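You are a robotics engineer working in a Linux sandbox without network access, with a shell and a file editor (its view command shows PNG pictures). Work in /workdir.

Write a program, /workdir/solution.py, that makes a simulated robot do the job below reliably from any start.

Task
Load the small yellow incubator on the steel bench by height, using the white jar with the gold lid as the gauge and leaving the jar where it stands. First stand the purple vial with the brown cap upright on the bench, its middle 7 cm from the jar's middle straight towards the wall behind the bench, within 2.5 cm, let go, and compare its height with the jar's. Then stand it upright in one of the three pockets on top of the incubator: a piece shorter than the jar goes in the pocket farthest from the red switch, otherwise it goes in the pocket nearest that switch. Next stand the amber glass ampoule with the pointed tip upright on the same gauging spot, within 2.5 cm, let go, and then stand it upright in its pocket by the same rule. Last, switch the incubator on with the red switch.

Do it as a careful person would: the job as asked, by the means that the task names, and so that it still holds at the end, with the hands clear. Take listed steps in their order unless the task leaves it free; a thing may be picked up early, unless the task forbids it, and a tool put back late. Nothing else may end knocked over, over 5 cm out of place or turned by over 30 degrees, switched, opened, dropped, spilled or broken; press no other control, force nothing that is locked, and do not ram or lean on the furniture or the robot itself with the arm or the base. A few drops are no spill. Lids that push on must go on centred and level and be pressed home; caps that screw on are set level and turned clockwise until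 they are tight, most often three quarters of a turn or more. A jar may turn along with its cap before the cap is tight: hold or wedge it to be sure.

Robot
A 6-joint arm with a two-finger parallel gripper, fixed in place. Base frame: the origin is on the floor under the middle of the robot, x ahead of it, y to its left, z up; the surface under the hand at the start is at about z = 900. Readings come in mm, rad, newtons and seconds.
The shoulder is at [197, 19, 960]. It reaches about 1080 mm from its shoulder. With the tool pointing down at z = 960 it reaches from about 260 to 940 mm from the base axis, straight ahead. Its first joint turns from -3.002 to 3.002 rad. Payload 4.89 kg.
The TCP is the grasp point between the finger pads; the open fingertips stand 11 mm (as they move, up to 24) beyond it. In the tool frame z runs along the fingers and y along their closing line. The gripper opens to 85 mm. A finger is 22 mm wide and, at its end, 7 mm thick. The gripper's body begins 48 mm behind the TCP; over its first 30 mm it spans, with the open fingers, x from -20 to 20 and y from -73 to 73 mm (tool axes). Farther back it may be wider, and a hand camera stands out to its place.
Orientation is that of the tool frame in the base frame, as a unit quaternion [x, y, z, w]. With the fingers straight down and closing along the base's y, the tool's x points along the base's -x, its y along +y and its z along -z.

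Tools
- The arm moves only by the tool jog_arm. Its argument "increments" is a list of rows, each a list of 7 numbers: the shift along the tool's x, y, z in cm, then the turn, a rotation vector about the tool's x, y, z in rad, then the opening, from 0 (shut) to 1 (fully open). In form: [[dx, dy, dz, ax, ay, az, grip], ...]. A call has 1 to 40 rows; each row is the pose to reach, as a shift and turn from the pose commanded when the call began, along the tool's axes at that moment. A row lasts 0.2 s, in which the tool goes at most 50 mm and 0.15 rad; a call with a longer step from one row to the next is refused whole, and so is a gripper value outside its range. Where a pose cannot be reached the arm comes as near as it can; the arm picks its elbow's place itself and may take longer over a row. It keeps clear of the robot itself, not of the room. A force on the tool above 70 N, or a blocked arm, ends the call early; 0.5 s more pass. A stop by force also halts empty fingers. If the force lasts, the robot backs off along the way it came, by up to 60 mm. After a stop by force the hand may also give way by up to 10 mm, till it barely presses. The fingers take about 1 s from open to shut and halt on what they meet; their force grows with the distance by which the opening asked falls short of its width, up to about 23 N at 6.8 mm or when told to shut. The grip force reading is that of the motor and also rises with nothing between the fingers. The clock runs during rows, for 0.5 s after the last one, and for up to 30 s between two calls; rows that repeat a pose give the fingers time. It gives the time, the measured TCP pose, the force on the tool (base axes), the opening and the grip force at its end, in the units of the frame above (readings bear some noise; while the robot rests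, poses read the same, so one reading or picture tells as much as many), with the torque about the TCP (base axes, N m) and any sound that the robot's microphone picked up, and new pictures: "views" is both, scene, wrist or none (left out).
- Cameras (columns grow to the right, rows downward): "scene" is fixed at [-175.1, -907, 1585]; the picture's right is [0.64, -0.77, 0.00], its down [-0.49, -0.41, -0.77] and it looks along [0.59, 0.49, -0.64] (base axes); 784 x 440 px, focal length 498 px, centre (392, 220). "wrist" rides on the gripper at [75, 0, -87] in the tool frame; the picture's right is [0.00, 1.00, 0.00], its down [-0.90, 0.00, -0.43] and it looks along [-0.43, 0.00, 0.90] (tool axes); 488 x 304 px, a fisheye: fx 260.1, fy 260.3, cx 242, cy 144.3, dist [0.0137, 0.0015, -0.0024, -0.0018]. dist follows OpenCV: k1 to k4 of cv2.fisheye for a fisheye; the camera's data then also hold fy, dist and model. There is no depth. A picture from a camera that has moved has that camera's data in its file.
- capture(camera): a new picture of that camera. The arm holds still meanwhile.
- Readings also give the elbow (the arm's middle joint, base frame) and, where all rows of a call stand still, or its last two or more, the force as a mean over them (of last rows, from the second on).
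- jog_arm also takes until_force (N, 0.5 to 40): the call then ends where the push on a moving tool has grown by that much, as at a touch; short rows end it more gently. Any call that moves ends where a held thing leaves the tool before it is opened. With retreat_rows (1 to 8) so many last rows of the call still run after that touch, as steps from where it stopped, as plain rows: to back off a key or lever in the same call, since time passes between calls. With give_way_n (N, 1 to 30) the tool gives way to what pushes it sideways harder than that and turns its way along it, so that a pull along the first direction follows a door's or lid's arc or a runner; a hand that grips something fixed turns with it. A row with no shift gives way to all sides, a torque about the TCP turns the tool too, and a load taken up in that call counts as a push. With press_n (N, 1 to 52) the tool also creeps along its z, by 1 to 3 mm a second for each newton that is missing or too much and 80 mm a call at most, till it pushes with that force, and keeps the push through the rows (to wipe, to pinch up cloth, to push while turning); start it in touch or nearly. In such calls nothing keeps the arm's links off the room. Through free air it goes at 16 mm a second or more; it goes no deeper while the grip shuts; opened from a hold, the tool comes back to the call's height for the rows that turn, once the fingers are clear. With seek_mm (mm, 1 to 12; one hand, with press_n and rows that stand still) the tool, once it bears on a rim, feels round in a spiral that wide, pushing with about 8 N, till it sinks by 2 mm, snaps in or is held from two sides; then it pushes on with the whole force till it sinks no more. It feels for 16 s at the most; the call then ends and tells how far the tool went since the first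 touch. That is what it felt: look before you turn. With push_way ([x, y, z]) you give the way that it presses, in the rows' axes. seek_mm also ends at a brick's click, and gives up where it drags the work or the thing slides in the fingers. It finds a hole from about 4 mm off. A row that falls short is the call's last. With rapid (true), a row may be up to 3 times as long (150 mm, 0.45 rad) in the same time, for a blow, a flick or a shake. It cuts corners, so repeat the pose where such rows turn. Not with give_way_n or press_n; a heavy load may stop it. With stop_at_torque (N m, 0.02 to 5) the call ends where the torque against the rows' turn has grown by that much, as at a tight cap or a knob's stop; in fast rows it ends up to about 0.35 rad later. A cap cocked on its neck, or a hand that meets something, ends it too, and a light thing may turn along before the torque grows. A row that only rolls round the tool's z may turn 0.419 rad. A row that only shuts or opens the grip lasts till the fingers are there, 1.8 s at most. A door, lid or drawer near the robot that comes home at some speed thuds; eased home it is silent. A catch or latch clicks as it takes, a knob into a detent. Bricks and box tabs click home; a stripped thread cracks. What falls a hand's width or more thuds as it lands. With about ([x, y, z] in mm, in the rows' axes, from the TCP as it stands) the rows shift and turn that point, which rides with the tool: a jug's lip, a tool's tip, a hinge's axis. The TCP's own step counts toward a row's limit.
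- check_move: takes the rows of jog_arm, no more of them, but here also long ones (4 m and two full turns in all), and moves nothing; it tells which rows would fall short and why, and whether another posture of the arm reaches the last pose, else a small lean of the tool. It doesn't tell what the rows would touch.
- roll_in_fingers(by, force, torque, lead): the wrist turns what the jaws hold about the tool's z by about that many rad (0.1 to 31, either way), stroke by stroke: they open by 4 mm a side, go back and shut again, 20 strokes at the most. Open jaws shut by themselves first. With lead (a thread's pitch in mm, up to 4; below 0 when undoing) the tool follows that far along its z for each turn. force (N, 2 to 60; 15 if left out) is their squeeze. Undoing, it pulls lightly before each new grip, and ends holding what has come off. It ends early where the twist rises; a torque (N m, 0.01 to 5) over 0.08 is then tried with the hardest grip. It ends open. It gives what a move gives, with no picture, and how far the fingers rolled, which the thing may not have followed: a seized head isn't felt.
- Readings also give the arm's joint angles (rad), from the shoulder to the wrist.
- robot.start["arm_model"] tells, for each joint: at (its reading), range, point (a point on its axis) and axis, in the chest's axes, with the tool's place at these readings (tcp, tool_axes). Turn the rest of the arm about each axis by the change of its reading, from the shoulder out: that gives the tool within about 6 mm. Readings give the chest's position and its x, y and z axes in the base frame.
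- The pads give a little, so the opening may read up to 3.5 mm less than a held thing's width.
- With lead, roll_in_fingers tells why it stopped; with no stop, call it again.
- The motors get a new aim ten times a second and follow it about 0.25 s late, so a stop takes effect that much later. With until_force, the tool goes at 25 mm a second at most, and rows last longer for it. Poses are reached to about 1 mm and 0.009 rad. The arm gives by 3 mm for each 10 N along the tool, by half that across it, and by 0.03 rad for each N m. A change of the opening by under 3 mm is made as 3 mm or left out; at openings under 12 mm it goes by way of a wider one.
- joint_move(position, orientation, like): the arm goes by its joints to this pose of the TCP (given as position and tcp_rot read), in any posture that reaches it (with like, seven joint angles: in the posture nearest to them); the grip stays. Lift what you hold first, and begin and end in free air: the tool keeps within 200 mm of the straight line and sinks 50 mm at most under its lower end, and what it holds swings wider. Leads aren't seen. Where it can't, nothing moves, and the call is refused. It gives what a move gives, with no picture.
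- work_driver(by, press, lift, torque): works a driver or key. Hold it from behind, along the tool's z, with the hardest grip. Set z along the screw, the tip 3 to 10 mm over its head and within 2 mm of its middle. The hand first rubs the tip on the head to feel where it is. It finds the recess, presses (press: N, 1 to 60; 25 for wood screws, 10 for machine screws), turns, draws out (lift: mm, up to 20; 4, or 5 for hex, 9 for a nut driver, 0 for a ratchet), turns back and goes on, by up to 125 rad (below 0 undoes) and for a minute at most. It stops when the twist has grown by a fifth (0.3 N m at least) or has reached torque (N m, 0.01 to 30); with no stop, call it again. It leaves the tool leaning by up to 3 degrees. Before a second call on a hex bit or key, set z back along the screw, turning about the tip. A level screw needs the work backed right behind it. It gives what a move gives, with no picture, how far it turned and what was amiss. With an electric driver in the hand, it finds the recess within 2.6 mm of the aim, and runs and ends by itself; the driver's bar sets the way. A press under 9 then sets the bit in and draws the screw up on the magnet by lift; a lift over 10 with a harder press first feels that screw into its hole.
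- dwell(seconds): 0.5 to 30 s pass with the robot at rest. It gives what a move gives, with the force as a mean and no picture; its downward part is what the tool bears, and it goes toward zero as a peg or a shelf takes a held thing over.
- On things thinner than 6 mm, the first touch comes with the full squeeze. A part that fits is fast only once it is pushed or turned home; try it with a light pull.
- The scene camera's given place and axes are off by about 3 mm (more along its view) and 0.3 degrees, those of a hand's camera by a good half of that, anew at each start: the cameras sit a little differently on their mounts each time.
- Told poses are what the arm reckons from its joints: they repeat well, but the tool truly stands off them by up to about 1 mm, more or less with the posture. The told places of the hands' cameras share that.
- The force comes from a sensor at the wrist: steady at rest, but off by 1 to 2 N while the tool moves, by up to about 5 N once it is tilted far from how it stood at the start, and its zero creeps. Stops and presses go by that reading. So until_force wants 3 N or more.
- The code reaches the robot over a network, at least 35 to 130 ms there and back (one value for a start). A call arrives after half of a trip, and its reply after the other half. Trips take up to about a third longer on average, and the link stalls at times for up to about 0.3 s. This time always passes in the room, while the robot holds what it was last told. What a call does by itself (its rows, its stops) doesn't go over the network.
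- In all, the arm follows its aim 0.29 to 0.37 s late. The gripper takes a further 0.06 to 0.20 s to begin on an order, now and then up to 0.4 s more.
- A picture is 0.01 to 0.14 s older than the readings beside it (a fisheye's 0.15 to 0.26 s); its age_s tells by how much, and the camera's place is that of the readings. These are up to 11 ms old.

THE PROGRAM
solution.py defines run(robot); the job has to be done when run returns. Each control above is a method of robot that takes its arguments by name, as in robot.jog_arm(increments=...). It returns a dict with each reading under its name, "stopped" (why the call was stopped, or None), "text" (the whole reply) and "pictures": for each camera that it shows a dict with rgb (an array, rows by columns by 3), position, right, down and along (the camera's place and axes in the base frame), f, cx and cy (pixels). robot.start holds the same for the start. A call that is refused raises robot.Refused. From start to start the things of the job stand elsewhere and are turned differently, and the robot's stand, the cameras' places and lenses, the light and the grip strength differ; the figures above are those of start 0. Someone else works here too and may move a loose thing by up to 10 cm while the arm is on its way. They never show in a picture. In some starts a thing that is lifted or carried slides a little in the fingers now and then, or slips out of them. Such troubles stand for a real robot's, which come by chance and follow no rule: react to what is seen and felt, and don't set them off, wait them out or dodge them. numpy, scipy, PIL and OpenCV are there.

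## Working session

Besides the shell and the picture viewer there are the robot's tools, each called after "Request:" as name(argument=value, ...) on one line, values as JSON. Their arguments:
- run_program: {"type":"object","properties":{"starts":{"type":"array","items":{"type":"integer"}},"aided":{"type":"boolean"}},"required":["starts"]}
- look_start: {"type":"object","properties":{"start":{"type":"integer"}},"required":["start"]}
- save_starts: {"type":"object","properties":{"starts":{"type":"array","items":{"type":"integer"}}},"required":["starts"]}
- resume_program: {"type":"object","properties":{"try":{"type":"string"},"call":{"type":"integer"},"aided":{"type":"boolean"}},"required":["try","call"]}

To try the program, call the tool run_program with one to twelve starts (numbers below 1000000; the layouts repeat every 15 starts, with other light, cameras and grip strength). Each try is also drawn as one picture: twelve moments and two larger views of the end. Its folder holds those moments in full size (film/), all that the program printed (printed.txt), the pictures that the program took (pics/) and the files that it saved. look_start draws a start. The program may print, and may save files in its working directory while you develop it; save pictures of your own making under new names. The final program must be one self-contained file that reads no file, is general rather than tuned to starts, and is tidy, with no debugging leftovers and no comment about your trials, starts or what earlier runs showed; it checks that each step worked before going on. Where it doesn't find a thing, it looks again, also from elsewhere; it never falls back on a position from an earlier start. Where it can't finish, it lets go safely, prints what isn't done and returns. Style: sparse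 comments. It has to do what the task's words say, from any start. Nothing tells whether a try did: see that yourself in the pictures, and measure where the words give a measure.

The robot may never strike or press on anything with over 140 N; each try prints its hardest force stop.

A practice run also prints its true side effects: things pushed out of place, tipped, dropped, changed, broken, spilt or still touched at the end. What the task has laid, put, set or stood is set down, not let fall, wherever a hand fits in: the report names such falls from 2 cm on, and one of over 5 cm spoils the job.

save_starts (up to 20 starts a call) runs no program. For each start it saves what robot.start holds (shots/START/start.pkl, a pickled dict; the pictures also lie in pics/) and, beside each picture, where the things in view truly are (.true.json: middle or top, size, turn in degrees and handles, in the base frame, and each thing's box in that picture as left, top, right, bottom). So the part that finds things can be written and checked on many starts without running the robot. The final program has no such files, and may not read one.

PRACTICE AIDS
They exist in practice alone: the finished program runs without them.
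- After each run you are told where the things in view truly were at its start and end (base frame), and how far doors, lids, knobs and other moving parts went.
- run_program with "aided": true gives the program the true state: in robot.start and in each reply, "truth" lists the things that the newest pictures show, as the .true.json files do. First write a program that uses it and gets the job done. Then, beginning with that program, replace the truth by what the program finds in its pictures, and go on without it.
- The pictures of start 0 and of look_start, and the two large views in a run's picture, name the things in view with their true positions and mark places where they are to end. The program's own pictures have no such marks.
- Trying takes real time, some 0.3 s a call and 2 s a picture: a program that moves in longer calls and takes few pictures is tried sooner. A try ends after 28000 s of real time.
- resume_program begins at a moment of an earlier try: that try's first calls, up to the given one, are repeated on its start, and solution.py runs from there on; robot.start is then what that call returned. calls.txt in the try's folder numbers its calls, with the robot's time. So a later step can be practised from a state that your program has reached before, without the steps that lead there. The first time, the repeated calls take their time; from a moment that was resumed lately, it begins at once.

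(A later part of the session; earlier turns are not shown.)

Request:
run_program(starts=[43,44,45,46,47,48], aided=true)

```text
start 43: the program ran to its end; ended at 384 s after 381 calls; force stops 0; side effects: spore vial tipped; picture: runs/025_start43/film.png
truly, at the start (base frame, mm): spore test vial middle [347.0, -384.0, 924.0], turned -34.0 degrees; test incubator left pocket top [441.0, -690.0, 945.0], turned -135.0 degrees; lifting ampoule middle [294.0, -591.0, 928.0], turned -151.0 degrees; test incubator right pocket top [393.0, -738.0, 945.0], turned -135.0 degrees; test incubator power switch middle [335.0, -703.0, 942.0], turned to -7.0 degrees (shut -7.0, open 7.0); glass beaker middle [-127.0, -919.0, 965.0], turned 135.0 degrees; lid of the jar of firming cream middle [106.0, -672.0, 948.0], turned 135.0 degrees; jar of firming cream middle [106.0, -672.0, 925.0], turned 135.0 degrees; water still start button middle [133.0, -908.0, 935.0], slid to -0.0 (shut 0.0, open 3.0); water still lid middle [231.0, -956.0, 1140.0], turned to -0.0 degrees (shut 0.0, open 100.0); sterilizing bench fifth stack top drawer middle [-119.0, -987.0, 744.0], slid to 0.0 (shut 0.0, open 359.0); water still middle [230.0, -951.0, 1005.0], turned -135.0 degrees
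truly, at the end (base frame, mm): spore test vial middle [150.0, -720.0, 908.0], turned -127.0 degrees; sterilizing bench top top [523.0, -226.0, 900.0], turned -135.0 degrees; test incubator left pocket top [441.0, -690.0, 945.0], turned -135.0 degrees; lifting ampoule middle [294.0, -591.0, 928.0], turned -151.0 degrees; test incubator right pocket top [393.0, -738.0, 945.0], turned -135.0 degrees; test incubator power switch middle [335.0, -703.0, 942.0], turned to -7.0 degrees (shut -7.0, open 7.0); lid of the jar of firming cream middle [106.0, -672.0, 948.0], turned 135.0 degrees; jar of firming cream middle [106.0, -672.0, 925.0], turned 135.0 degrees; glass beaker middle [-127.0, -919.0, 965.0], turned 135.0 degrees; water still start button middle [133.0, -908.0, 935.0], slid to -0.0 (shut 0.0, open 3.0); water still lid middle [231.0, -956.0, 1140.0], turned to -0.0 degrees (shut 0.0, open 100.0); water still middle [230.0, -951.0, 1005.0], turned -135.0 degrees
truly, parts that move: test incubator power switch turns from -7 (shut) to 7 (open) degrees: -7 at the start, -7 to -7 on the way, -7 at the end; water still start button slides from 0 (shut) to 3 (open) mm: -0 at the start, -0 to -0 on the way, -0 at the end; water still lid turns from 0 (shut) to 100 (open) degrees: -0 at the start, -0 to -0 on the way, -0 at the end; sterilizing bench fifth stack top drawer slides from 0 (shut) to 359 (open) mm: 0 at the start, 0 to 0 on the way, 0 at the end; steam sterilizer dip tube slides from 0 (shut) to 110 (open) mm: -0 at the start, -0 to -0 on the way, -0 at the end; sterilizing bench fourth stack top drawer slides from 0 (shut) to 359 (open) mm: 0 at the start, 0 to 0 on the way, 0 at the end; steam sterilizer program dial turns from 0 (shut) to 60 (open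) degrees: 0 at the start, 0 to 0 on the way, 0 at the end; steam sterilizer start button slides from 0 (shut) to 3 (open) mm: -0 at the start, -0 to -0 on the way, -0 at the end
>>> emulated slide of the vial: 5.9 down, 4.1 aside, 8 deg
>>> Setback: stopped in row 4: the held thing left the tool
>>> Setback: stopped in row 4: the held thing left the tool
>>> Setback: the vial isn't to be seen
>>> Setback: the vial isn't to be seen
>>> Setback: the vial isn't to be seen
>>> Setback: the vial isn't to be seen
>>> Setback: the vial isn't to be seen
>>> Setback: the vial isn't to be seen
>>> Setback: the vial isn't to be seen
>>> Setback: the vial isn't to be seen
>>> Not done: gauging the vial; loading the vial; gauging the ampoule; loading the ampoule; checking the pockets; switching on; checking the pockets again

start 44: the program ran to its end; ended at 305 s after 228 calls; force stops 0; side effects: none; picture: runs/025_start44/film.png
truly, at the start (base frame, mm): spore test vial middle [463.0, -279.0, 924.0], turned -136.0 degrees; sterilizing bench top top [559.0, -191.0, 900.0], turned -135.0 degrees; test incubator left pocket top [477.0, -655.0, 945.0], turned -135.0 degrees; lifting ampoule middle [552.0, -189.0, 928.0], turned 121.0 degrees; test incubator right pocket top [429.0, -703.0, 945.0], turned -135.0 degrees; test incubator power switch middle [371.0, -668.0, 942.0], turned to -7.0 degrees (shut -7.0, open 7.0); steam sterilizer dip tube middle [587.0, -460.0, 1034.0], slid to -0.0 (shut 0.0, open 110.0); steam sterilizer program dial middle [619.0, -265.0, 1050.0], turned to 0.0 degrees (shut 0.0, open 60.0); lid of the jar of firming cream middle [141.0, -636.0, 948.0], turned 135.0 degrees; sterilizer feed cup middle [587.0, -460.0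, 945.0], turned 135.0 degrees; jar of firming cream middle [141.0, -636.0, 925.0], turned 135.0 degrees; test incubator middle [437.0, -663.0, 933.0], turned -135.0 degrees; steam sterilizer start button middle [627.0, -273.0, 960.0], slid to -0.0 (shut 0.0, open 3.0); steam sterilizer door bolt middle [687.0, -199.0, 1135.0], slid to 0.0 (shut 0.0, open 30.0)
truly, at the end (base frame, mm): spore test vial middle [477.0, -655.0, 969.0], turned -160.0 degrees; sterilizing bench top top [559.0, -191.0, 900.0], turned -135.0 degrees; test incubator left pocket top [477.0, -655.0, 945.0], turned -135.0 degrees; lifting ampoule middle [428.0, -705.0, 973.0], turned 94.0 degrees; test incubator right pocket top [429.0, -703.0, 945.0], turned -135.0 degrees; test incubator power switch middle [371.0, -668.0, 942.0], turned to 7.0 degrees (shut -7.0, open 7.0); lid of the jar of firming cream middle [141.0, -636.0, 948.0], turned 135.0 degrees; jar of firming cream middle [141.0, -636.0, 925.0], turned 135.0 degrees; test incubator middle [437.0, -663.0, 933.0], turned -135.0 degrees; steam sterilizer dip tube middle [587.0, -460.0, 1034.0], slid to -0.0 (shut 0.0, open 110.0); sterilizer feed cup middle [587.0, -460.0, 945.0], turned 135.0 degrees; water still start button middle [169.0, -873.0, 935.0], slid to -0.0 (shut 0.0, open 3.0); water still lid middle [266.0, -920.0, 1140.0], turned to -0.0 degrees (shut 0.0, open 100.0); water still middle [265.0, -916.0, 1005.0], turned -135.0 degrees; steam sterilizer program dial middle [619.0, -265.0, 1050.0], turned to 0.0 degrees (shut 0.0, open 60.0); steam sterilizer start button middle [627.0, -273.0, 960.0], slid to -0.0 (shut 0.0, open 3.0)
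truly, parts that move: test incubator power switch turns from -7 (shut) to 7 (open) degrees: -7 at the start, -7 to 7 on the way, 7 at the end; steam sterilizer dip tube slides from 0 (shut) to 110 (open) mm: -0 at the start, -0 to -0 on the way, -0 at the end; steam sterilizer program dial turns from 0 (shut) to 60 (open) degrees: 0 at the start, 0 to 0 on the way, 0 at the end; steam sterilizer start button slides from 0 (shut) to 3 (open) mm: -0 at the start, -0 to -0 on the way, -0 at the end; steam sterilizer door bolt slides from 0 (shut) to 30 (open) mm: 0 at the start, 0 to 0 on the way, 0 at the end; sterilizing bench fourth stack top drawer slides from 0 (shut) to 359 (open) mm: 0 at the start, 0 to 0 on the way, 0 at the end; water still lid turns from 0 (shut) to 100 (open) degrees: -0 at the start, -0 to -0 on the way, -0 at the end; water still start button slides from 0 (shut) to 3 (open) mm: -0 at the start, -0 to -0 on the way, -0 at the end
>>> The vial measures 48.0 mm, the jar 55.4 mm.
>>> emulated slide of the vial: 7.4 down, 4.8 aside, -8 deg
>>> Setback: the vial has slid in the fingers
>>> The ampoule measures 55.7 mm, the jar 55.2 mm.
>>> emulated slide of the ampoule: 3.9 down, -3.1 aside, -8 deg
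>>> Setback: the ampoule has slid in the fingers
>>> emulated slide of the ampoule: 4.2 down, -2.9 aside, 8 deg
>>> Setback: the ampoule has slid in the fingers
>>> Both pieces are loaded and it is on.

start 45: the program ran to its end; ended at 350 s after 254 calls; force stops 0; side effects: none; picture: runs/025_start45/film.png
truly, at the start (base frame, mm): spore test vial middle [333.0, -428.0, 924.0], turned -89.0 degrees; sterilizing bench top top [523.0, -226.0, 900.0], turned -135.0 degrees; test incubator left pocket top [441.0, -690.0, 945.0], turned -135.0 degrees; lifting ampoule middle [513.0, -322.0, 928.0], turned -132.0 degrees; test incubator right pocket top [393.0, -738.0, 945.0], turned -135.0 degrees; test incubator power switch middle [335.0, -703.0, 942.0], turned to -7.0 degrees (shut -7.0, open 7.0); steam sterilizer dip tube middle [552.0, -495.0, 1034.0], slid to -0.0 (shut 0.0, open 110.0); steam sterilizer program dial middle [584.0, -301.0, 1050.0], turned to 0.0 degrees (shut 0.0, open 60.0); sterilizer feed cup middle [552.0, -495.0, 945.0], turned 135.0 degrees; steam sterilizer start button middle [592.0, -309.0, 960.0], slid to -0.0 (shut 0.0, open 3.0); lid of the jar of firming cream middle [106.0, -672.0, 948.0], turned 135.0 degrees; jar of firming cream middle [106.0, -672.0, 925.0], turned 135.0 degrees; test incubator middle [401.0, -698.0, 933.0], turned -135.0 degrees; steam sterilizer door bolt middle [652.0, -235.0, 1135.0], slid to 0.0 (shut 0.0, open 30.0)
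truly, at the end (base frame, mm): spore test vial middle [441.0, -690.0, 969.0], turned -68.0 degrees; sterilizing bench top top [523.0, -226.0, 900.0], turned -135.0 degrees; test incubator left pocket top [441.0, -690.0, 945.0], turned -135.0 degrees; lifting ampoule middle [392.0, -740.0, 973.0], turned -159.0 degrees; test incubator right pocket top [393.0, -738.0, 945.0], turned -135.0 degrees; test incubator power switch middle [336.0, -703.0, 942.0], turned to 7.0 degrees (shut -7.0, open 7.0); lid of the jar of firming cream middle [106.0, -672.0, 948.0], turned 135.0 degrees; jar of firming cream middle [106.0, -672.0, 925.0], turned 135.0 degrees; test incubator middle [401.0, -698.0, 933.0], turned -135.0 degrees; steam sterilizer dip tube middle [552.0, -495.0, 1034.0], slid to -0.0 (shut 0.0, open 110.0); sterilizer feed cup middle [552.0, -495.0, 945.0], turned 135.0 degrees; water still start button middle [133.0, -908.0, 935.0], slid to -0.0 (shut 0.0, open 3.0); water still lid middle [231.0, -956.0, 1140.0], turned to -0.0 degrees (shut 0.0, open 100.0); steam sterilizer program dial middle [584.0, -301.0, 1050.0], turned to 0.0 degrees (shut 0.0, open 60.0); water still middle [230.0, -951.0, 1005.0], turned -135.0 degrees; steam sterilizer start button middle [592.0, -309.0, 960.0], slid to -0.0 (shut 0.0, open 3.0)
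truly, parts that move: test incubator power switch turns from -7 (shut) to 7 (open) degrees: -7 at the start, -7 to 7 on the way, 7 at the end; steam sterilizer dip tube slides from 0 (shut) to 110 (open) mm: -0 at the start, -0 to -0 on the way, -0 at the end; steam sterilizer program dial turns from 0 (shut) to 60 (open) degrees: 0 at the start, 0 to 0 on the way, 0 at the end; steam sterilizer start button slides from 0 (shut) to 3 (open) mm: -0 at the start, -0 to -0 on the way, -0 at the end; steam sterilizer door bolt slides from 0 (shut) to 30 (open) mm: 0 at the start, 0 to 0 on the way, 0 at the end; sterilizing bench fourth stack top drawer slides from 0 (shut) to 359 (open) mm: 0 at the start, 0 to 0 on the way, 0 at the end; water still lid turns from 0 (shut) to 100 (open) degrees: -0 at the start, -0 to -0 on the way, -0 at the end; water still start button slides from 0 (shut) to 3 (open) mm: -0 at the start, -0 to -0 on the way, -0 at the end
>>> emulated slide of the vial: 7.7 down, 0.3 aside, -8 deg
>>> Setback: the vial has slid in the fingers
>>> Setback: stopped in row 7: the held thing left the tool
>>> The vial measures 48.0 mm, the jar 55.3 mm.
>>> emulated slide of the vial: 7.2 down, 0.5 aside, -8 deg
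>>> Setback: the vial has slid in the fingers
>>> emulated slide of the vial: 6.8 down, 3.8 aside, -8 deg
>>> The ampoule measures 56.3 mm, the jar 55.3 mm.
>>> Both pieces are loaded and it is on.

start 46: the program ran to its end; ended at 270 s after 200 calls; force stops 0; side effects: none; picture: runs/025_start46/film.png
truly, at the start (base frame, mm): spore test vial middle [244.0, -442.0, 924.0], turned 74.0 degrees; sterilizing bench top top [488.0, -191.0, 900.0], turned -135.0 degrees; test incubator left pocket top [406.0, -655.0, 945.0], turned -135.0 degrees; lifting ampoule middle [177.0, -541.0, 928.0], turned 47.0 degrees; test incubator right pocket top [358.0, -703.0, 945.0], turned -135.0 degrees; test incubator power switch middle [300.0, -668.0, 942.0], turned to -7.0 degrees (shut -7.0, open 7.0); steam sterilizer dip tube middle [516.0, -460.0, 1034.0], slid to -0.0 (shut 0.0, open 110.0); sterilizer feed cup middle [516.0, -460.0, 945.0], turned 135.0 degrees; lid of the jar of firming cream middle [71.0, -636.0, 948.0], turned 135.0 degrees; test incubator middle [366.0, -663.0, 933.0], turned -135.0 degrees; jar of firming cream middle [71.0, -636.0, 925.0], turned 135.0 degrees; steam sterilizer start button middle [556.0, -273.0, 960.0], slid to -0.0 (shut 0.0, open 3.0); steam sterilizer door bolt middle [617.0, -199.0, 1135.0], slid to 0.0 (shut 0.0, open 30.0)
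truly, at the end (base frame, mm): spore test vial middle [406.0, -654.0, 969.0], turned 49.0 degrees; sterilizing bench top top [488.0, -191.0, 900.0], turned -135.0 degrees; test incubator left pocket top [406.0, -655.0, 945.0], turned -135.0 degrees; lifting ampoule middle [357.0, -702.0, 973.0], turned 15.0 degrees; test incubator right pocket top [358.0, -703.0, 945.0], turned -135.0 degrees; test incubator power switch middle [300.0, -668.0, 942.0], turned to 7.0 degrees (shut -7.0, open 7.0); lid of the jar of firming cream middle [71.0, -636.0, 948.0], turned 135.0 degrees; jar of firming cream middle [71.0, -636.0, 925.0], turned 135.0 degrees; test incubator middle [366.0, -663.0, 933.0], turned -135.0 degrees; steam sterilizer dip tube middle [516.0, -460.0, 1034.0], slid to -0.0 (shut 0.0, open 110.0); sterilizer feed cup middle [516.0, -460.0, 945.0], turned 135.0 degrees; sterilizing bench fourth stack top drawer middle [196.0, -601.0, 744.0], slid to 0.0 (shut 0.0, open 359.0); water still start button middle [98.0, -873.0, 935.0], slid to -0.0 (shut 0.0, open 3.0); water still lid middle [196.0, -920.0, 1140.0], turned to -0.0 degrees (shut 0.0, open 100.0); water still middle [194.0, -916.0, 1005.0], turned -135.0 degrees; steam sterilizer start button middle [556.0, -273.0, 960.0], slid to -0.0 (shut 0.0, open 3.0)
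truly, parts that move: test incubator power switch turns from -7 (shut) to 7 (open) degrees: -7 at the start, -7 to 7 on the way, 7 at the end; steam sterilizer dip tube slides from 0 (shut) to 110 (open) mm: -0 at the start, -0 to -0 on the way, -0 at the end; steam sterilizer start button slides from 0 (shut) to 3 (open) mm: -0 at the start, -0 to -0 on the way, -0 at the end; steam sterilizer door bolt slides from 0 (shut) to 30 (open) mm: 0 at the start, 0 to 0 on the way, 0 at the end; sterilizing bench fourth stack top drawer slides from 0 (shut) to 359 (open) mm: 0 at the start, 0 to 0 on the way, 0 at the end; steam sterilizer program dial turns from 0 (shut) to 60 (open) degrees: 0 at the start, 0 to 0 on the way, 0 at the end; water still lid turns from 0 (shut) to 100 (open) degrees: -0 at the start, -0 to -0 on the way, -0 at the end; water still start button slides from 0 (shut) to 3 (open) mm: -0 at the start, -0 to -0 on the way, -0 at the end
>>> The vial measures 47.2 mm, the jar 55.0 mm.
>>> emulated slide of the ampoule: 7.1 down, -4.5 aside, -8 deg
>>> Setback: the ampoule has slid in the fingers
>>> emulated slide of the ampoule: 4.4 down, 0.6 aside, -8 deg
>>> The ampoule measures 55.1 mm, the jar 55.4 mm.
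>>> emulated slide of the ampoule: 3.5 down, -2.5 aside, -8 deg
>>> Setback: the ampoule has slid in the fingers
>>> Both pieces are loaded and it is on.

start 47: the program ran to its end; ended at 225 s after 161 calls; force stops 0; side effects: none; picture: runs/025_start47/film.png
truly, at the start (base frame, mm): spore test vial middle [387.0, -367.0, 924.0], turned 116.0 degrees; sterilizing bench top top [523.0, -226.0, 900.0], turned -135.0 degrees; test incubator left pocket top [441.0, -690.0, 945.0], turned -135.0 degrees; lifting ampoule middle [325.0, -501.0, 928.0], turned 108.0 degrees; test incubator right pocket top [393.0, -738.0, 945.0], turned -135.0 degrees; test incubator power switch middle [335.0, -703.0, 942.0], turned to -7.0 degrees (shut -7.0, open 7.0); steam sterilizer program dial middle [584.0, -301.0, 1050.0], turned to 0.0 degrees (shut 0.0, open 60.0); steam sterilizer door bolt middle [652.0, -235.0, 1135.0], slid to 0.0 (shut 0.0, open 30.0); steam sterilizer dip tube middle [552.0, -495.0, 1034.0], slid to -0.0 (shut 0.0, open 110.0); steam sterilizer start button middle [592.0, -309.0, 960.0], slid to -0.0 (shut 0.0, open 3.0); sterilizer feed cup middle [552.0, -495.0, 945.0], turned 135.0 degrees; steam sterilizer door middle [750.0, -167.0, 1051.0], turned to 0.0 degrees (shut 0.0, open 105.0); steam sterilizer middle [789.0, -371.0, 1045.0], turned -135.0 degrees
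truly, at the end (base frame, mm): spore test vial middle [441.0, -691.0, 969.0], turned 92.0 degrees; sterilizing bench top top [523.0, -226.0, 900.0], turned -135.0 degrees; test incubator left pocket top [441.0, -690.0, 945.0], turned -135.0 degrees; lifting ampoule middle [394.0, -739.0, 973.0], turned 84.0 degrees; test incubator right pocket top [393.0, -738.0, 945.0], turned -135.0 degrees; test incubator power switch middle [335.0, -703.0, 942.0], turned to 7.0 degrees (shut -7.0, open 7.0); lid of the jar of firming cream middle [106.0, -672.0, 948.0], turned 135.0 degrees; jar of firming cream middle [106.0, -672.0, 925.0], turned 135.0 degrees; test incubator middle [401.0, -698.0, 933.0], turned -135.0 degrees; steam sterilizer dip tube middle [552.0, -495.0, 1034.0], slid to -0.0 (shut 0.0, open 110.0); sterilizer feed cup middle [552.0, -495.0, 945.0], turned 135.0 degrees; water still start button middle [133.0, -908.0, 935.0], slid to -0.0 (shut 0.0, open 3.0); water still lid middle [231.0, -956.0, 1140.0], turned to -0.0 degrees (shut 0.0, open 100.0); steam sterilizer program dial middle [584.0, -301.0, 1050.0], turned to 0.0 degrees (shut 0.0, open 60.0); water still middle [230.0, -951.0, 1005.0], turned -135.0 degrees; steam sterilizer start button middle [592.0, -309.0, 960.0], slid to -0.0 (shut 0.0, open 3.0)
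truly, parts that move: test incubator power switch turns from -7 (shut) to 7 (open) degrees: -7 at the start, -7 to 7 on the way, 7 at the end; steam sterilizer program dial turns from 0 (shut) to 60 (open) degrees: 0 at the start, 0 to 0 on the way, 0 at the end; steam sterilizer door bolt slides from 0 (shut) to 30 (open) mm: 0 at the start, 0 to 0 on the way, 0 at the end; steam sterilizer dip tube slides from 0 (shut) to 110 (open) mm: -0 at the start, -0 to -0 on the way, -0 at the end; steam sterilizer start button slides from 0 (shut) to 3 (open) mm: -0 at the start, -0 to -0 on the way, -0 at the end; steam sterilizer door turns from 0 (shut) to 105 (open) degrees: 0 at the start, 0 to 0 on the way, 0 at the end; sterilizing bench fourth stack top drawer slides from 0 (shut) to 359 (open) mm: 0 at the start, 0 to 0 on the way, 0 at the end; water still lid turns from 0 (shut) to 100 (open) degrees: -0 at the start, -0 to -0 on the way, -0 at the end
>>> The vial measures 47.5 mm, the jar 55.0 mm.
>>> emulated slide of the ampoule: 4.4 down, 1.6 aside, 8 deg
>>> The ampoule measures 56.0 mm, the jar 55.1 mm.
>>> Both pieces are loaded and it is on.

start 48: the program ran to its end; ended at 422 s after 293 calls; force stops 0; side effects: none; picture: runs/025_start48/film.png
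truly, at the start (base frame, mm): spore test vial middle [378.0, -379.0, 924.0], turned 111.0 degrees; sterilizing bench top top [523.0, -226.0, 900.0], turned -135.0 degrees; test incubator left pocket top [441.0, -690.0, 945.0], turned -135.0 degrees; lifting ampoule middle [368.0, -465.0, 928.0], turned -77.0 degrees; test incubator right pocket top [393.0, -738.0, 945.0], turned -135.0 degrees; test incubator power switch middle [335.0, -703.0, 942.0], turned to -7.0 degrees (shut -7.0, open 7.0); lid of the jar of firming cream middle [106.0, -672.0, 948.0], turned 135.0 degrees; jar of firming cream middle [106.0, -672.0, 925.0], turned 135.0 degrees
truly, at the end (base frame, mm): spore test vial middle [439.0, -689.0, 969.0], turned -177.0 degrees; sterilizing bench top top [523.0, -226.0, 900.0], turned -135.0 degrees; test incubator left pocket top [441.0, -690.0, 945.0], turned -134.0 degrees; lifting ampoule middle [394.0, -739.0, 973.0], turned 163.0 degrees; test incubator right pocket top [394.0, -739.0, 945.0], turned -134.0 degrees; test incubator power switch middle [336.0, -704.0, 942.0], turned to 7.0 degrees (shut -7.0, open 7.0); lid of the jar of firming cream middle [106.0, -672.0, 948.0], turned 135.0 degrees; jar of firming cream middle [106.0, -672.0, 925.0], turned 135.0 degrees; test incubator middle [402.0, -699.0, 933.0], turned -134.0 degrees; steam sterilizer dip tube middle [552.0, -495.0, 1034.0], slid to -0.0 (shut 0.0, open 110.0); sterilizer feed cup middle [552.0, -495.0, 945.0], turned 135.0 degrees; sterilizing bench fourth stack top drawer middle [232.0, -636.0, 744.0], slid to 0.0 (shut 0.0, open 359.0); water still start button middle [133.0, -908.0, 935.0], slid to -0.0 (shut 0.0, open 3.0); steam sterilizer program dial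 middle [584.0, -301.0, 1050.0], turned to 0.0 degrees (shut 0.0, open 60.0); water still lid middle [231.0, -956.0, 1140.0], turned to -0.0 degrees (shut 0.0, open 100.0); water still middle [230.0, -951.0, 1005.0], turned -135.0 degrees
truly, parts that move: test incubator power switch turns from -7 (shut) to 7 (open) degrees: -7 at the start, -7 to 7 on the way, 7 at the end; steam sterilizer dip tube slides from 0 (shut) to 110 (open) mm: -0 at the start, -0 to -0 on the way, -0 at the end; sterilizing bench fourth stack top drawer slides from 0 (shut) to 359 (open) mm: 0 at the start, 0 to 0 on the way, 0 at the end; steam sterilizer program dial turns from 0 (shut) to 60 (open) degrees: 0 at the start, 0 to 0 on the way, 0 at the end; water still lid turns from 0 (shut) to 100 (open) degrees: -0 at the start, -0 to -0 on the way, -0 at the end; water still start button slides from 0 (shut) to 3 (open) mm: -0 at the start, -0 to -0 on the way, -0 at the end; steam sterilizer start button slides from 0 (shut) to 3 (open) mm: -0 at the start, -0 to -0 on the way, -0 at the end; steam sterilizer door bolt slides from 0 (shut) to 30 (open) mm: 0 at the start, 0 to 0 on the way, 0 at the end
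>>> Setback: stopped in row 9: the held thing left the tool
>>> emulated slide of the vial: 3.1 down, 5.0 aside, -8 deg
>>> The vial measures 47.4 mm, the jar 54.7 mm.
>>> emulated slide of the vial: 5.8 down, 2.3 aside, -8 deg
>>> The ampoule measures 55.8 mm, the jar 55.1 mm.
>>> emulated slide of the ampoule: 3.7 down, 5.0 aside, 8 deg
>>> Setback: the ampoule has slid in the fingers
>>> Both pieces are loaded and it is on.
```

```bash
cd /workdir && ls && cat build.sh && cat tr.sh && sh tr.sh 025_start43 "isn't to be seen" 60 5
```

```text
acc.py
aided1.py
aided2.py
build.sh
cal.py
cam.py
col.py
dev_tail.py
ed.py
ev.py
ev2.py
ev3.py
ev4.py
ev5.pkl
ev5.py
ev6.py
ev7.py
ev8.pkl
ev8.py
exp_drop.py
explore_base.py
final_v1.py
holds.py
jumps.py
ld.py
m1.py
m2.py
m3.py
mont.py
p1_vision.py
p2_job.py
pics
runs
shots
show.py
slip.py
solution.py
start0
t1.py
t2.py
t3.py
tab.py
tr.sh
unused.py
v
cd /workdir
if [ "$1" = final ]; then cat p1_vision.py p2_job.py | grep -v '^ *trace(' > solution.py; else cat p1_vision.py p2_job.py dev_tail.py | sed "s/^_DROP = 0/_DROP = ${1:-0}/; s/^_SLIDE = 0/_SLIDE = ${2:-0}/" > solution.py; fi
python -c "import solution" && wc -l p1_vision.py p2_job.py solution.py | tr '\n' ' '
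# usage: tr.sh RUN PATTERN BEFORE AFTER [occurrence]
n=$(grep -n "$2" runs/$1/trace.txt | sed -n "${5:-1}p" | cut -d: -f1)
sed -n "$((n-$3>0?n-$3:1)),$((n+$4))p" runs/$1/trace.txt | sed 's/ g cream\[[^ ]* [^ ]* [^ ]*//; s/ cubator\[[^ ]* [^ ]* [^ ]*//; s/np.float64//g; s/np\.//g; s/\.0\([],]\)/\1/g; s/would fall short.*//; s/no clear posture.*//' | cut -c1-${W:-175}
   ranked [((13.6), (6.7), 4.6, 42), ((14.6), (5.2), 3.6, 42)]
c47 t59 gauge/find_piece/look_at/travel [137.5, -712.5, 1047.5] F[0.8, -0.4, 0.2] gap 41.6 0.0  
c48 pic17 gauge/find_piece/look_at st vial[172, -735, 924]/0 ampoule[294, -591, 928]/0
   pieces [('vial', [172, -735, 924], 1, 0.78), ('ampoule', [296, -591, 928], 1, 0.73)]
   ranked [((25.6), (14.4), 0.1, 42), ((24.9), (15.2), 0.4, 42)]
c50 t62 gauge/pick/_slid_take/take [157.6, -721.4, 1001.6] F[1.1, -0.4, 1.3] gap 41.6 0.1  
c51 pic18 gauge/pick/_slid_take/take/confirm st vial[172, -735, 924]/0 ampoule[294, -591, 928]/0
   confirm [ 172.1 -736.   924. ] 0.81
c52 t65 gauge/pick/_slid_take/take [167.9, -732, 948.9] F[1.7, -0.6, 1.3] gap 41.6 0.1  
c53 pic19 gauge/pick/_slid_take/take/confirm st vial[172, -735, 924]/0 ampoule[294, -591, 928]/0
   confirm [ 172.5 -736.1  924. ] 0.8
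c54 t67 gauge/pick/_slid_take/take [167.9, -732, 949] F[1.4, -0.6, 1.6] gap 16.8 39.0  
c55 pic20 gauge/pick/_slid_take/take/check_hold st vial[171, -735, 924]/1 ampoule[294, -591, 928]/0
   hold [0.1 0.  0.5] 0.64
   leg [ 215. -668.  900.] 56 22.0
c56 t69 gauge/carry [167.9, -731.6, 971.2] F[1.3, -0.5, 0.2] gap 0.0 26.6 stopped in row 4: the held thing left the tool; the commanded pose is now the measured one 
>>> Setback: stopped in row 4: the held thing left the tool
c57 t71 recover [168.1, -731.6, 1052.5] F[1.3, -0.5, 0.6] gap 0.0 31.4  
   ranked [((26.1), (14.8), 0.1, 42), ((25.3), (15.6), 0.4, 42)]
c59 t73 gauge/find_piece/look_at/travel [145.3, -708.9, 1043.5] F[1.6, -1.2, 0.7] gap 42.0 0.1  
c60 pic21 gauge/find_piece/look_at st vial[150, -720, 908]/87 ampoule[294, -591, 928]/0
   pieces [('ampoule', [296, -591, 928], 1, 0.75), ('vial', [149, -717, 924], -1, 0.38)]
   ranked [((85.9), (86.5), 0.1, 42), ((80.9), (86.9), 0.4, 42)]
c62 t76 gauge/find_piece/look_at/travel [268.4, -562.8, 1043.5] F[0.9, -0.9, 0.3] gap 42.0 0.1  
c63 pic22 gauge/find_piece/look_at st vial[150, -720, 908]/87 ampoule[294, -591, 928]/0
   pieces [('ampoule', [295, -592, 928], 1, 0.84), ('vial', [149, -720, 908], 0, 0.68)]
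c65 t80 gauge/find_piece/look_at/travel [92, -662.5, 1103.3] F[1.3, 0.5, 0] gap 42.0 0.0  
c66 pic23 gauge/find_piece/look_at st vial[150, -720, 908]/87 ampoule[294, -591, 928]/0
   pieces [('ampoule', [295, -591, 928], 1, 0.73), ('vial', [149, -717, 924], -1, 0.33)]
c68 t82 gauge/find_piece/lookouts [198.7, -467.1, 1124] F[0.8, -0.1, 0.5] gap 42.0 0.0  
c69 pic24 gauge/find_piece/lookouts st vial[150, -720, 908]/87 ampoule[294, -591, 928]/0
   pieces [('ampoule', [294, -592, 928], 1, 0.78), ('vial', [164, -736, 924], 1, 0.39)]
c71 t86 gauge/find_piece/lookouts [327, -339.5, 1123.3] F[-0.2, 0.3, 0.4] gap 42.0 0.0  
c72 pic25 gauge/find_piece/lookouts st vial[150, -720, 908]/87 ampoule[294, -591, 928]/0
   pieces [('vial', [149, -719, 908], 0, 0.6)]
c74 t90 gauge/find_piece/lookouts [72, -594.6, 1124] F[0.3, 0.4, 0.2] gap 42.0 0.0  
c75 pic26 gauge/find_piece/lookouts st vial[150, -720, 908]/87 ampoule[294, -591, 928]/0
   pieces [('vial', [150, -741, 908], 0, 0.47)]
c77 t92 gauge/find_piece/lookouts [224.1, -661.8, 1122.9] F[0.5, -0.5, 0.8] gap 42.0 0.0  
c78 pic27 gauge/find_piece/lookouts st vial[150, -720, 908]/87 ampoule[294, -591, 928]/0
   pieces [('ampoule', [295, -591, 928], 1, 0.77), ('vial', [149, -720, 908], 0, 0.74)]
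c79 check gauge/find_piece/lookouts row 2 (row 2: joint 3 at its end (1 is at the shoulder); short by 7.0 mm and 0.035 rad; 
c80 check gauge/find_piece/lookouts row 2 (row 2: joint 3 at its end (1 is at the shoulder); short by 7.0 mm and 0.035 rad; 
c81 check gauge/find_piece/lookouts row 2 (row 2: joint 3 at its end (1 is at the shoulder); short by 6.0 mm and 0.035 rad; 
c82 check gauge/find_piece/lookouts row 2 (row 2: joint 3 at its end (1 is at the shoulder); short by 6.0 mm and 0.035 rad; 
c83 check gauge/find_piece/lookouts row 2 (row 2: joint 3 at its end (1 is at the shoulder); short by 6.0 mm and 0.035 rad; 
c84 check gauge/find_piece/lookouts row 2 (row 2: joint 3 at its end (1 is at the shoulder); short by 6.0 mm and 0.035 rad; 
c85 check gauge/find_piece/lookouts row 2 (row 2: joint 3 at its end (1 is at the shoulder); short by 6.0 mm and 0.035 rad; 
c86 check gauge/find_piece/lookouts row 2 (row 2: joint 3 at its end (1 is at the shoulder); short by 6.0 mm and 0.035 rad; 
c87 check gauge/find_piece/lookouts row 2 (row 2: joint 3 at its end (1 is at the shoulder); short by 7.0 mm and 0.035 rad; 
c88 check gauge/find_piece/lookouts row 2 (row 2: joint 3 at its end (1 is at the shoulder); short by 7.0 mm and 0.035 rad; 
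c89 t97 gauge/find_piece/lookouts [432.4, -734, 1122.6] F[0.2, 0.4, 1.1] gap 42.0 0.2  
c90 pic28 gauge/find_piece/lookouts st vial[150, -720, 908]/87 ampoule[294, -591, 928]/0
   pieces [('ampoule', [294, -590, 928], 1, 0.69)]
c92 t102 gauge/find_piece/lookouts [430.6, -234.2, 1124.8] F[0.5, 0.2, 0.3] gap 42.0 0.1  
c93 pic29 gauge/find_piece/lookouts st vial[150, -720, 908]/87 ampoule[294, -591, 928]/0
   pieces [('ampoule', [293, -592, 928], 1, 0.72), ('ampoule', [328, -710, 928], 1, 0.41)]
c95 t107 gauge/find_piece/lookouts [-5.6, -715.2, 1125.7] F[0.6, 0.5, 0.2] gap 42.0 0.0  
c96 pic30 gauge/find_piece/lookouts st vial[150, -720, 908]/87 ampoule[294, -591, 928]/0
   pieces [('vial', [150, -720, 908], 0, 0.53)]
>>> Setback: the vial isn't to be seen
c97 t109 recover [-5.5, -715.1, 1125.9] F[0.7, 0.4, 0.2] gap 59.2 0.2  
   ranked [((26.1), (14.8), 0.1, 42), ((25.3), (15.6), 0.4, 42)]
c99 t112 gauge/find_piece/look_at/travel [145.5, -707.5, 1042.7] F[1.2, -0.7, 1.1] gap 42.0 0.0  
c100 pic31 gauge/find_piece/look_at st vial[150, -720, 908]/87 ampoule[294, -591, 928]/0
   pieces [('ampoule', [296, -591, 928], 1, 0.77), ('vial', [149, -717, 924], -1, 0.38)]
```

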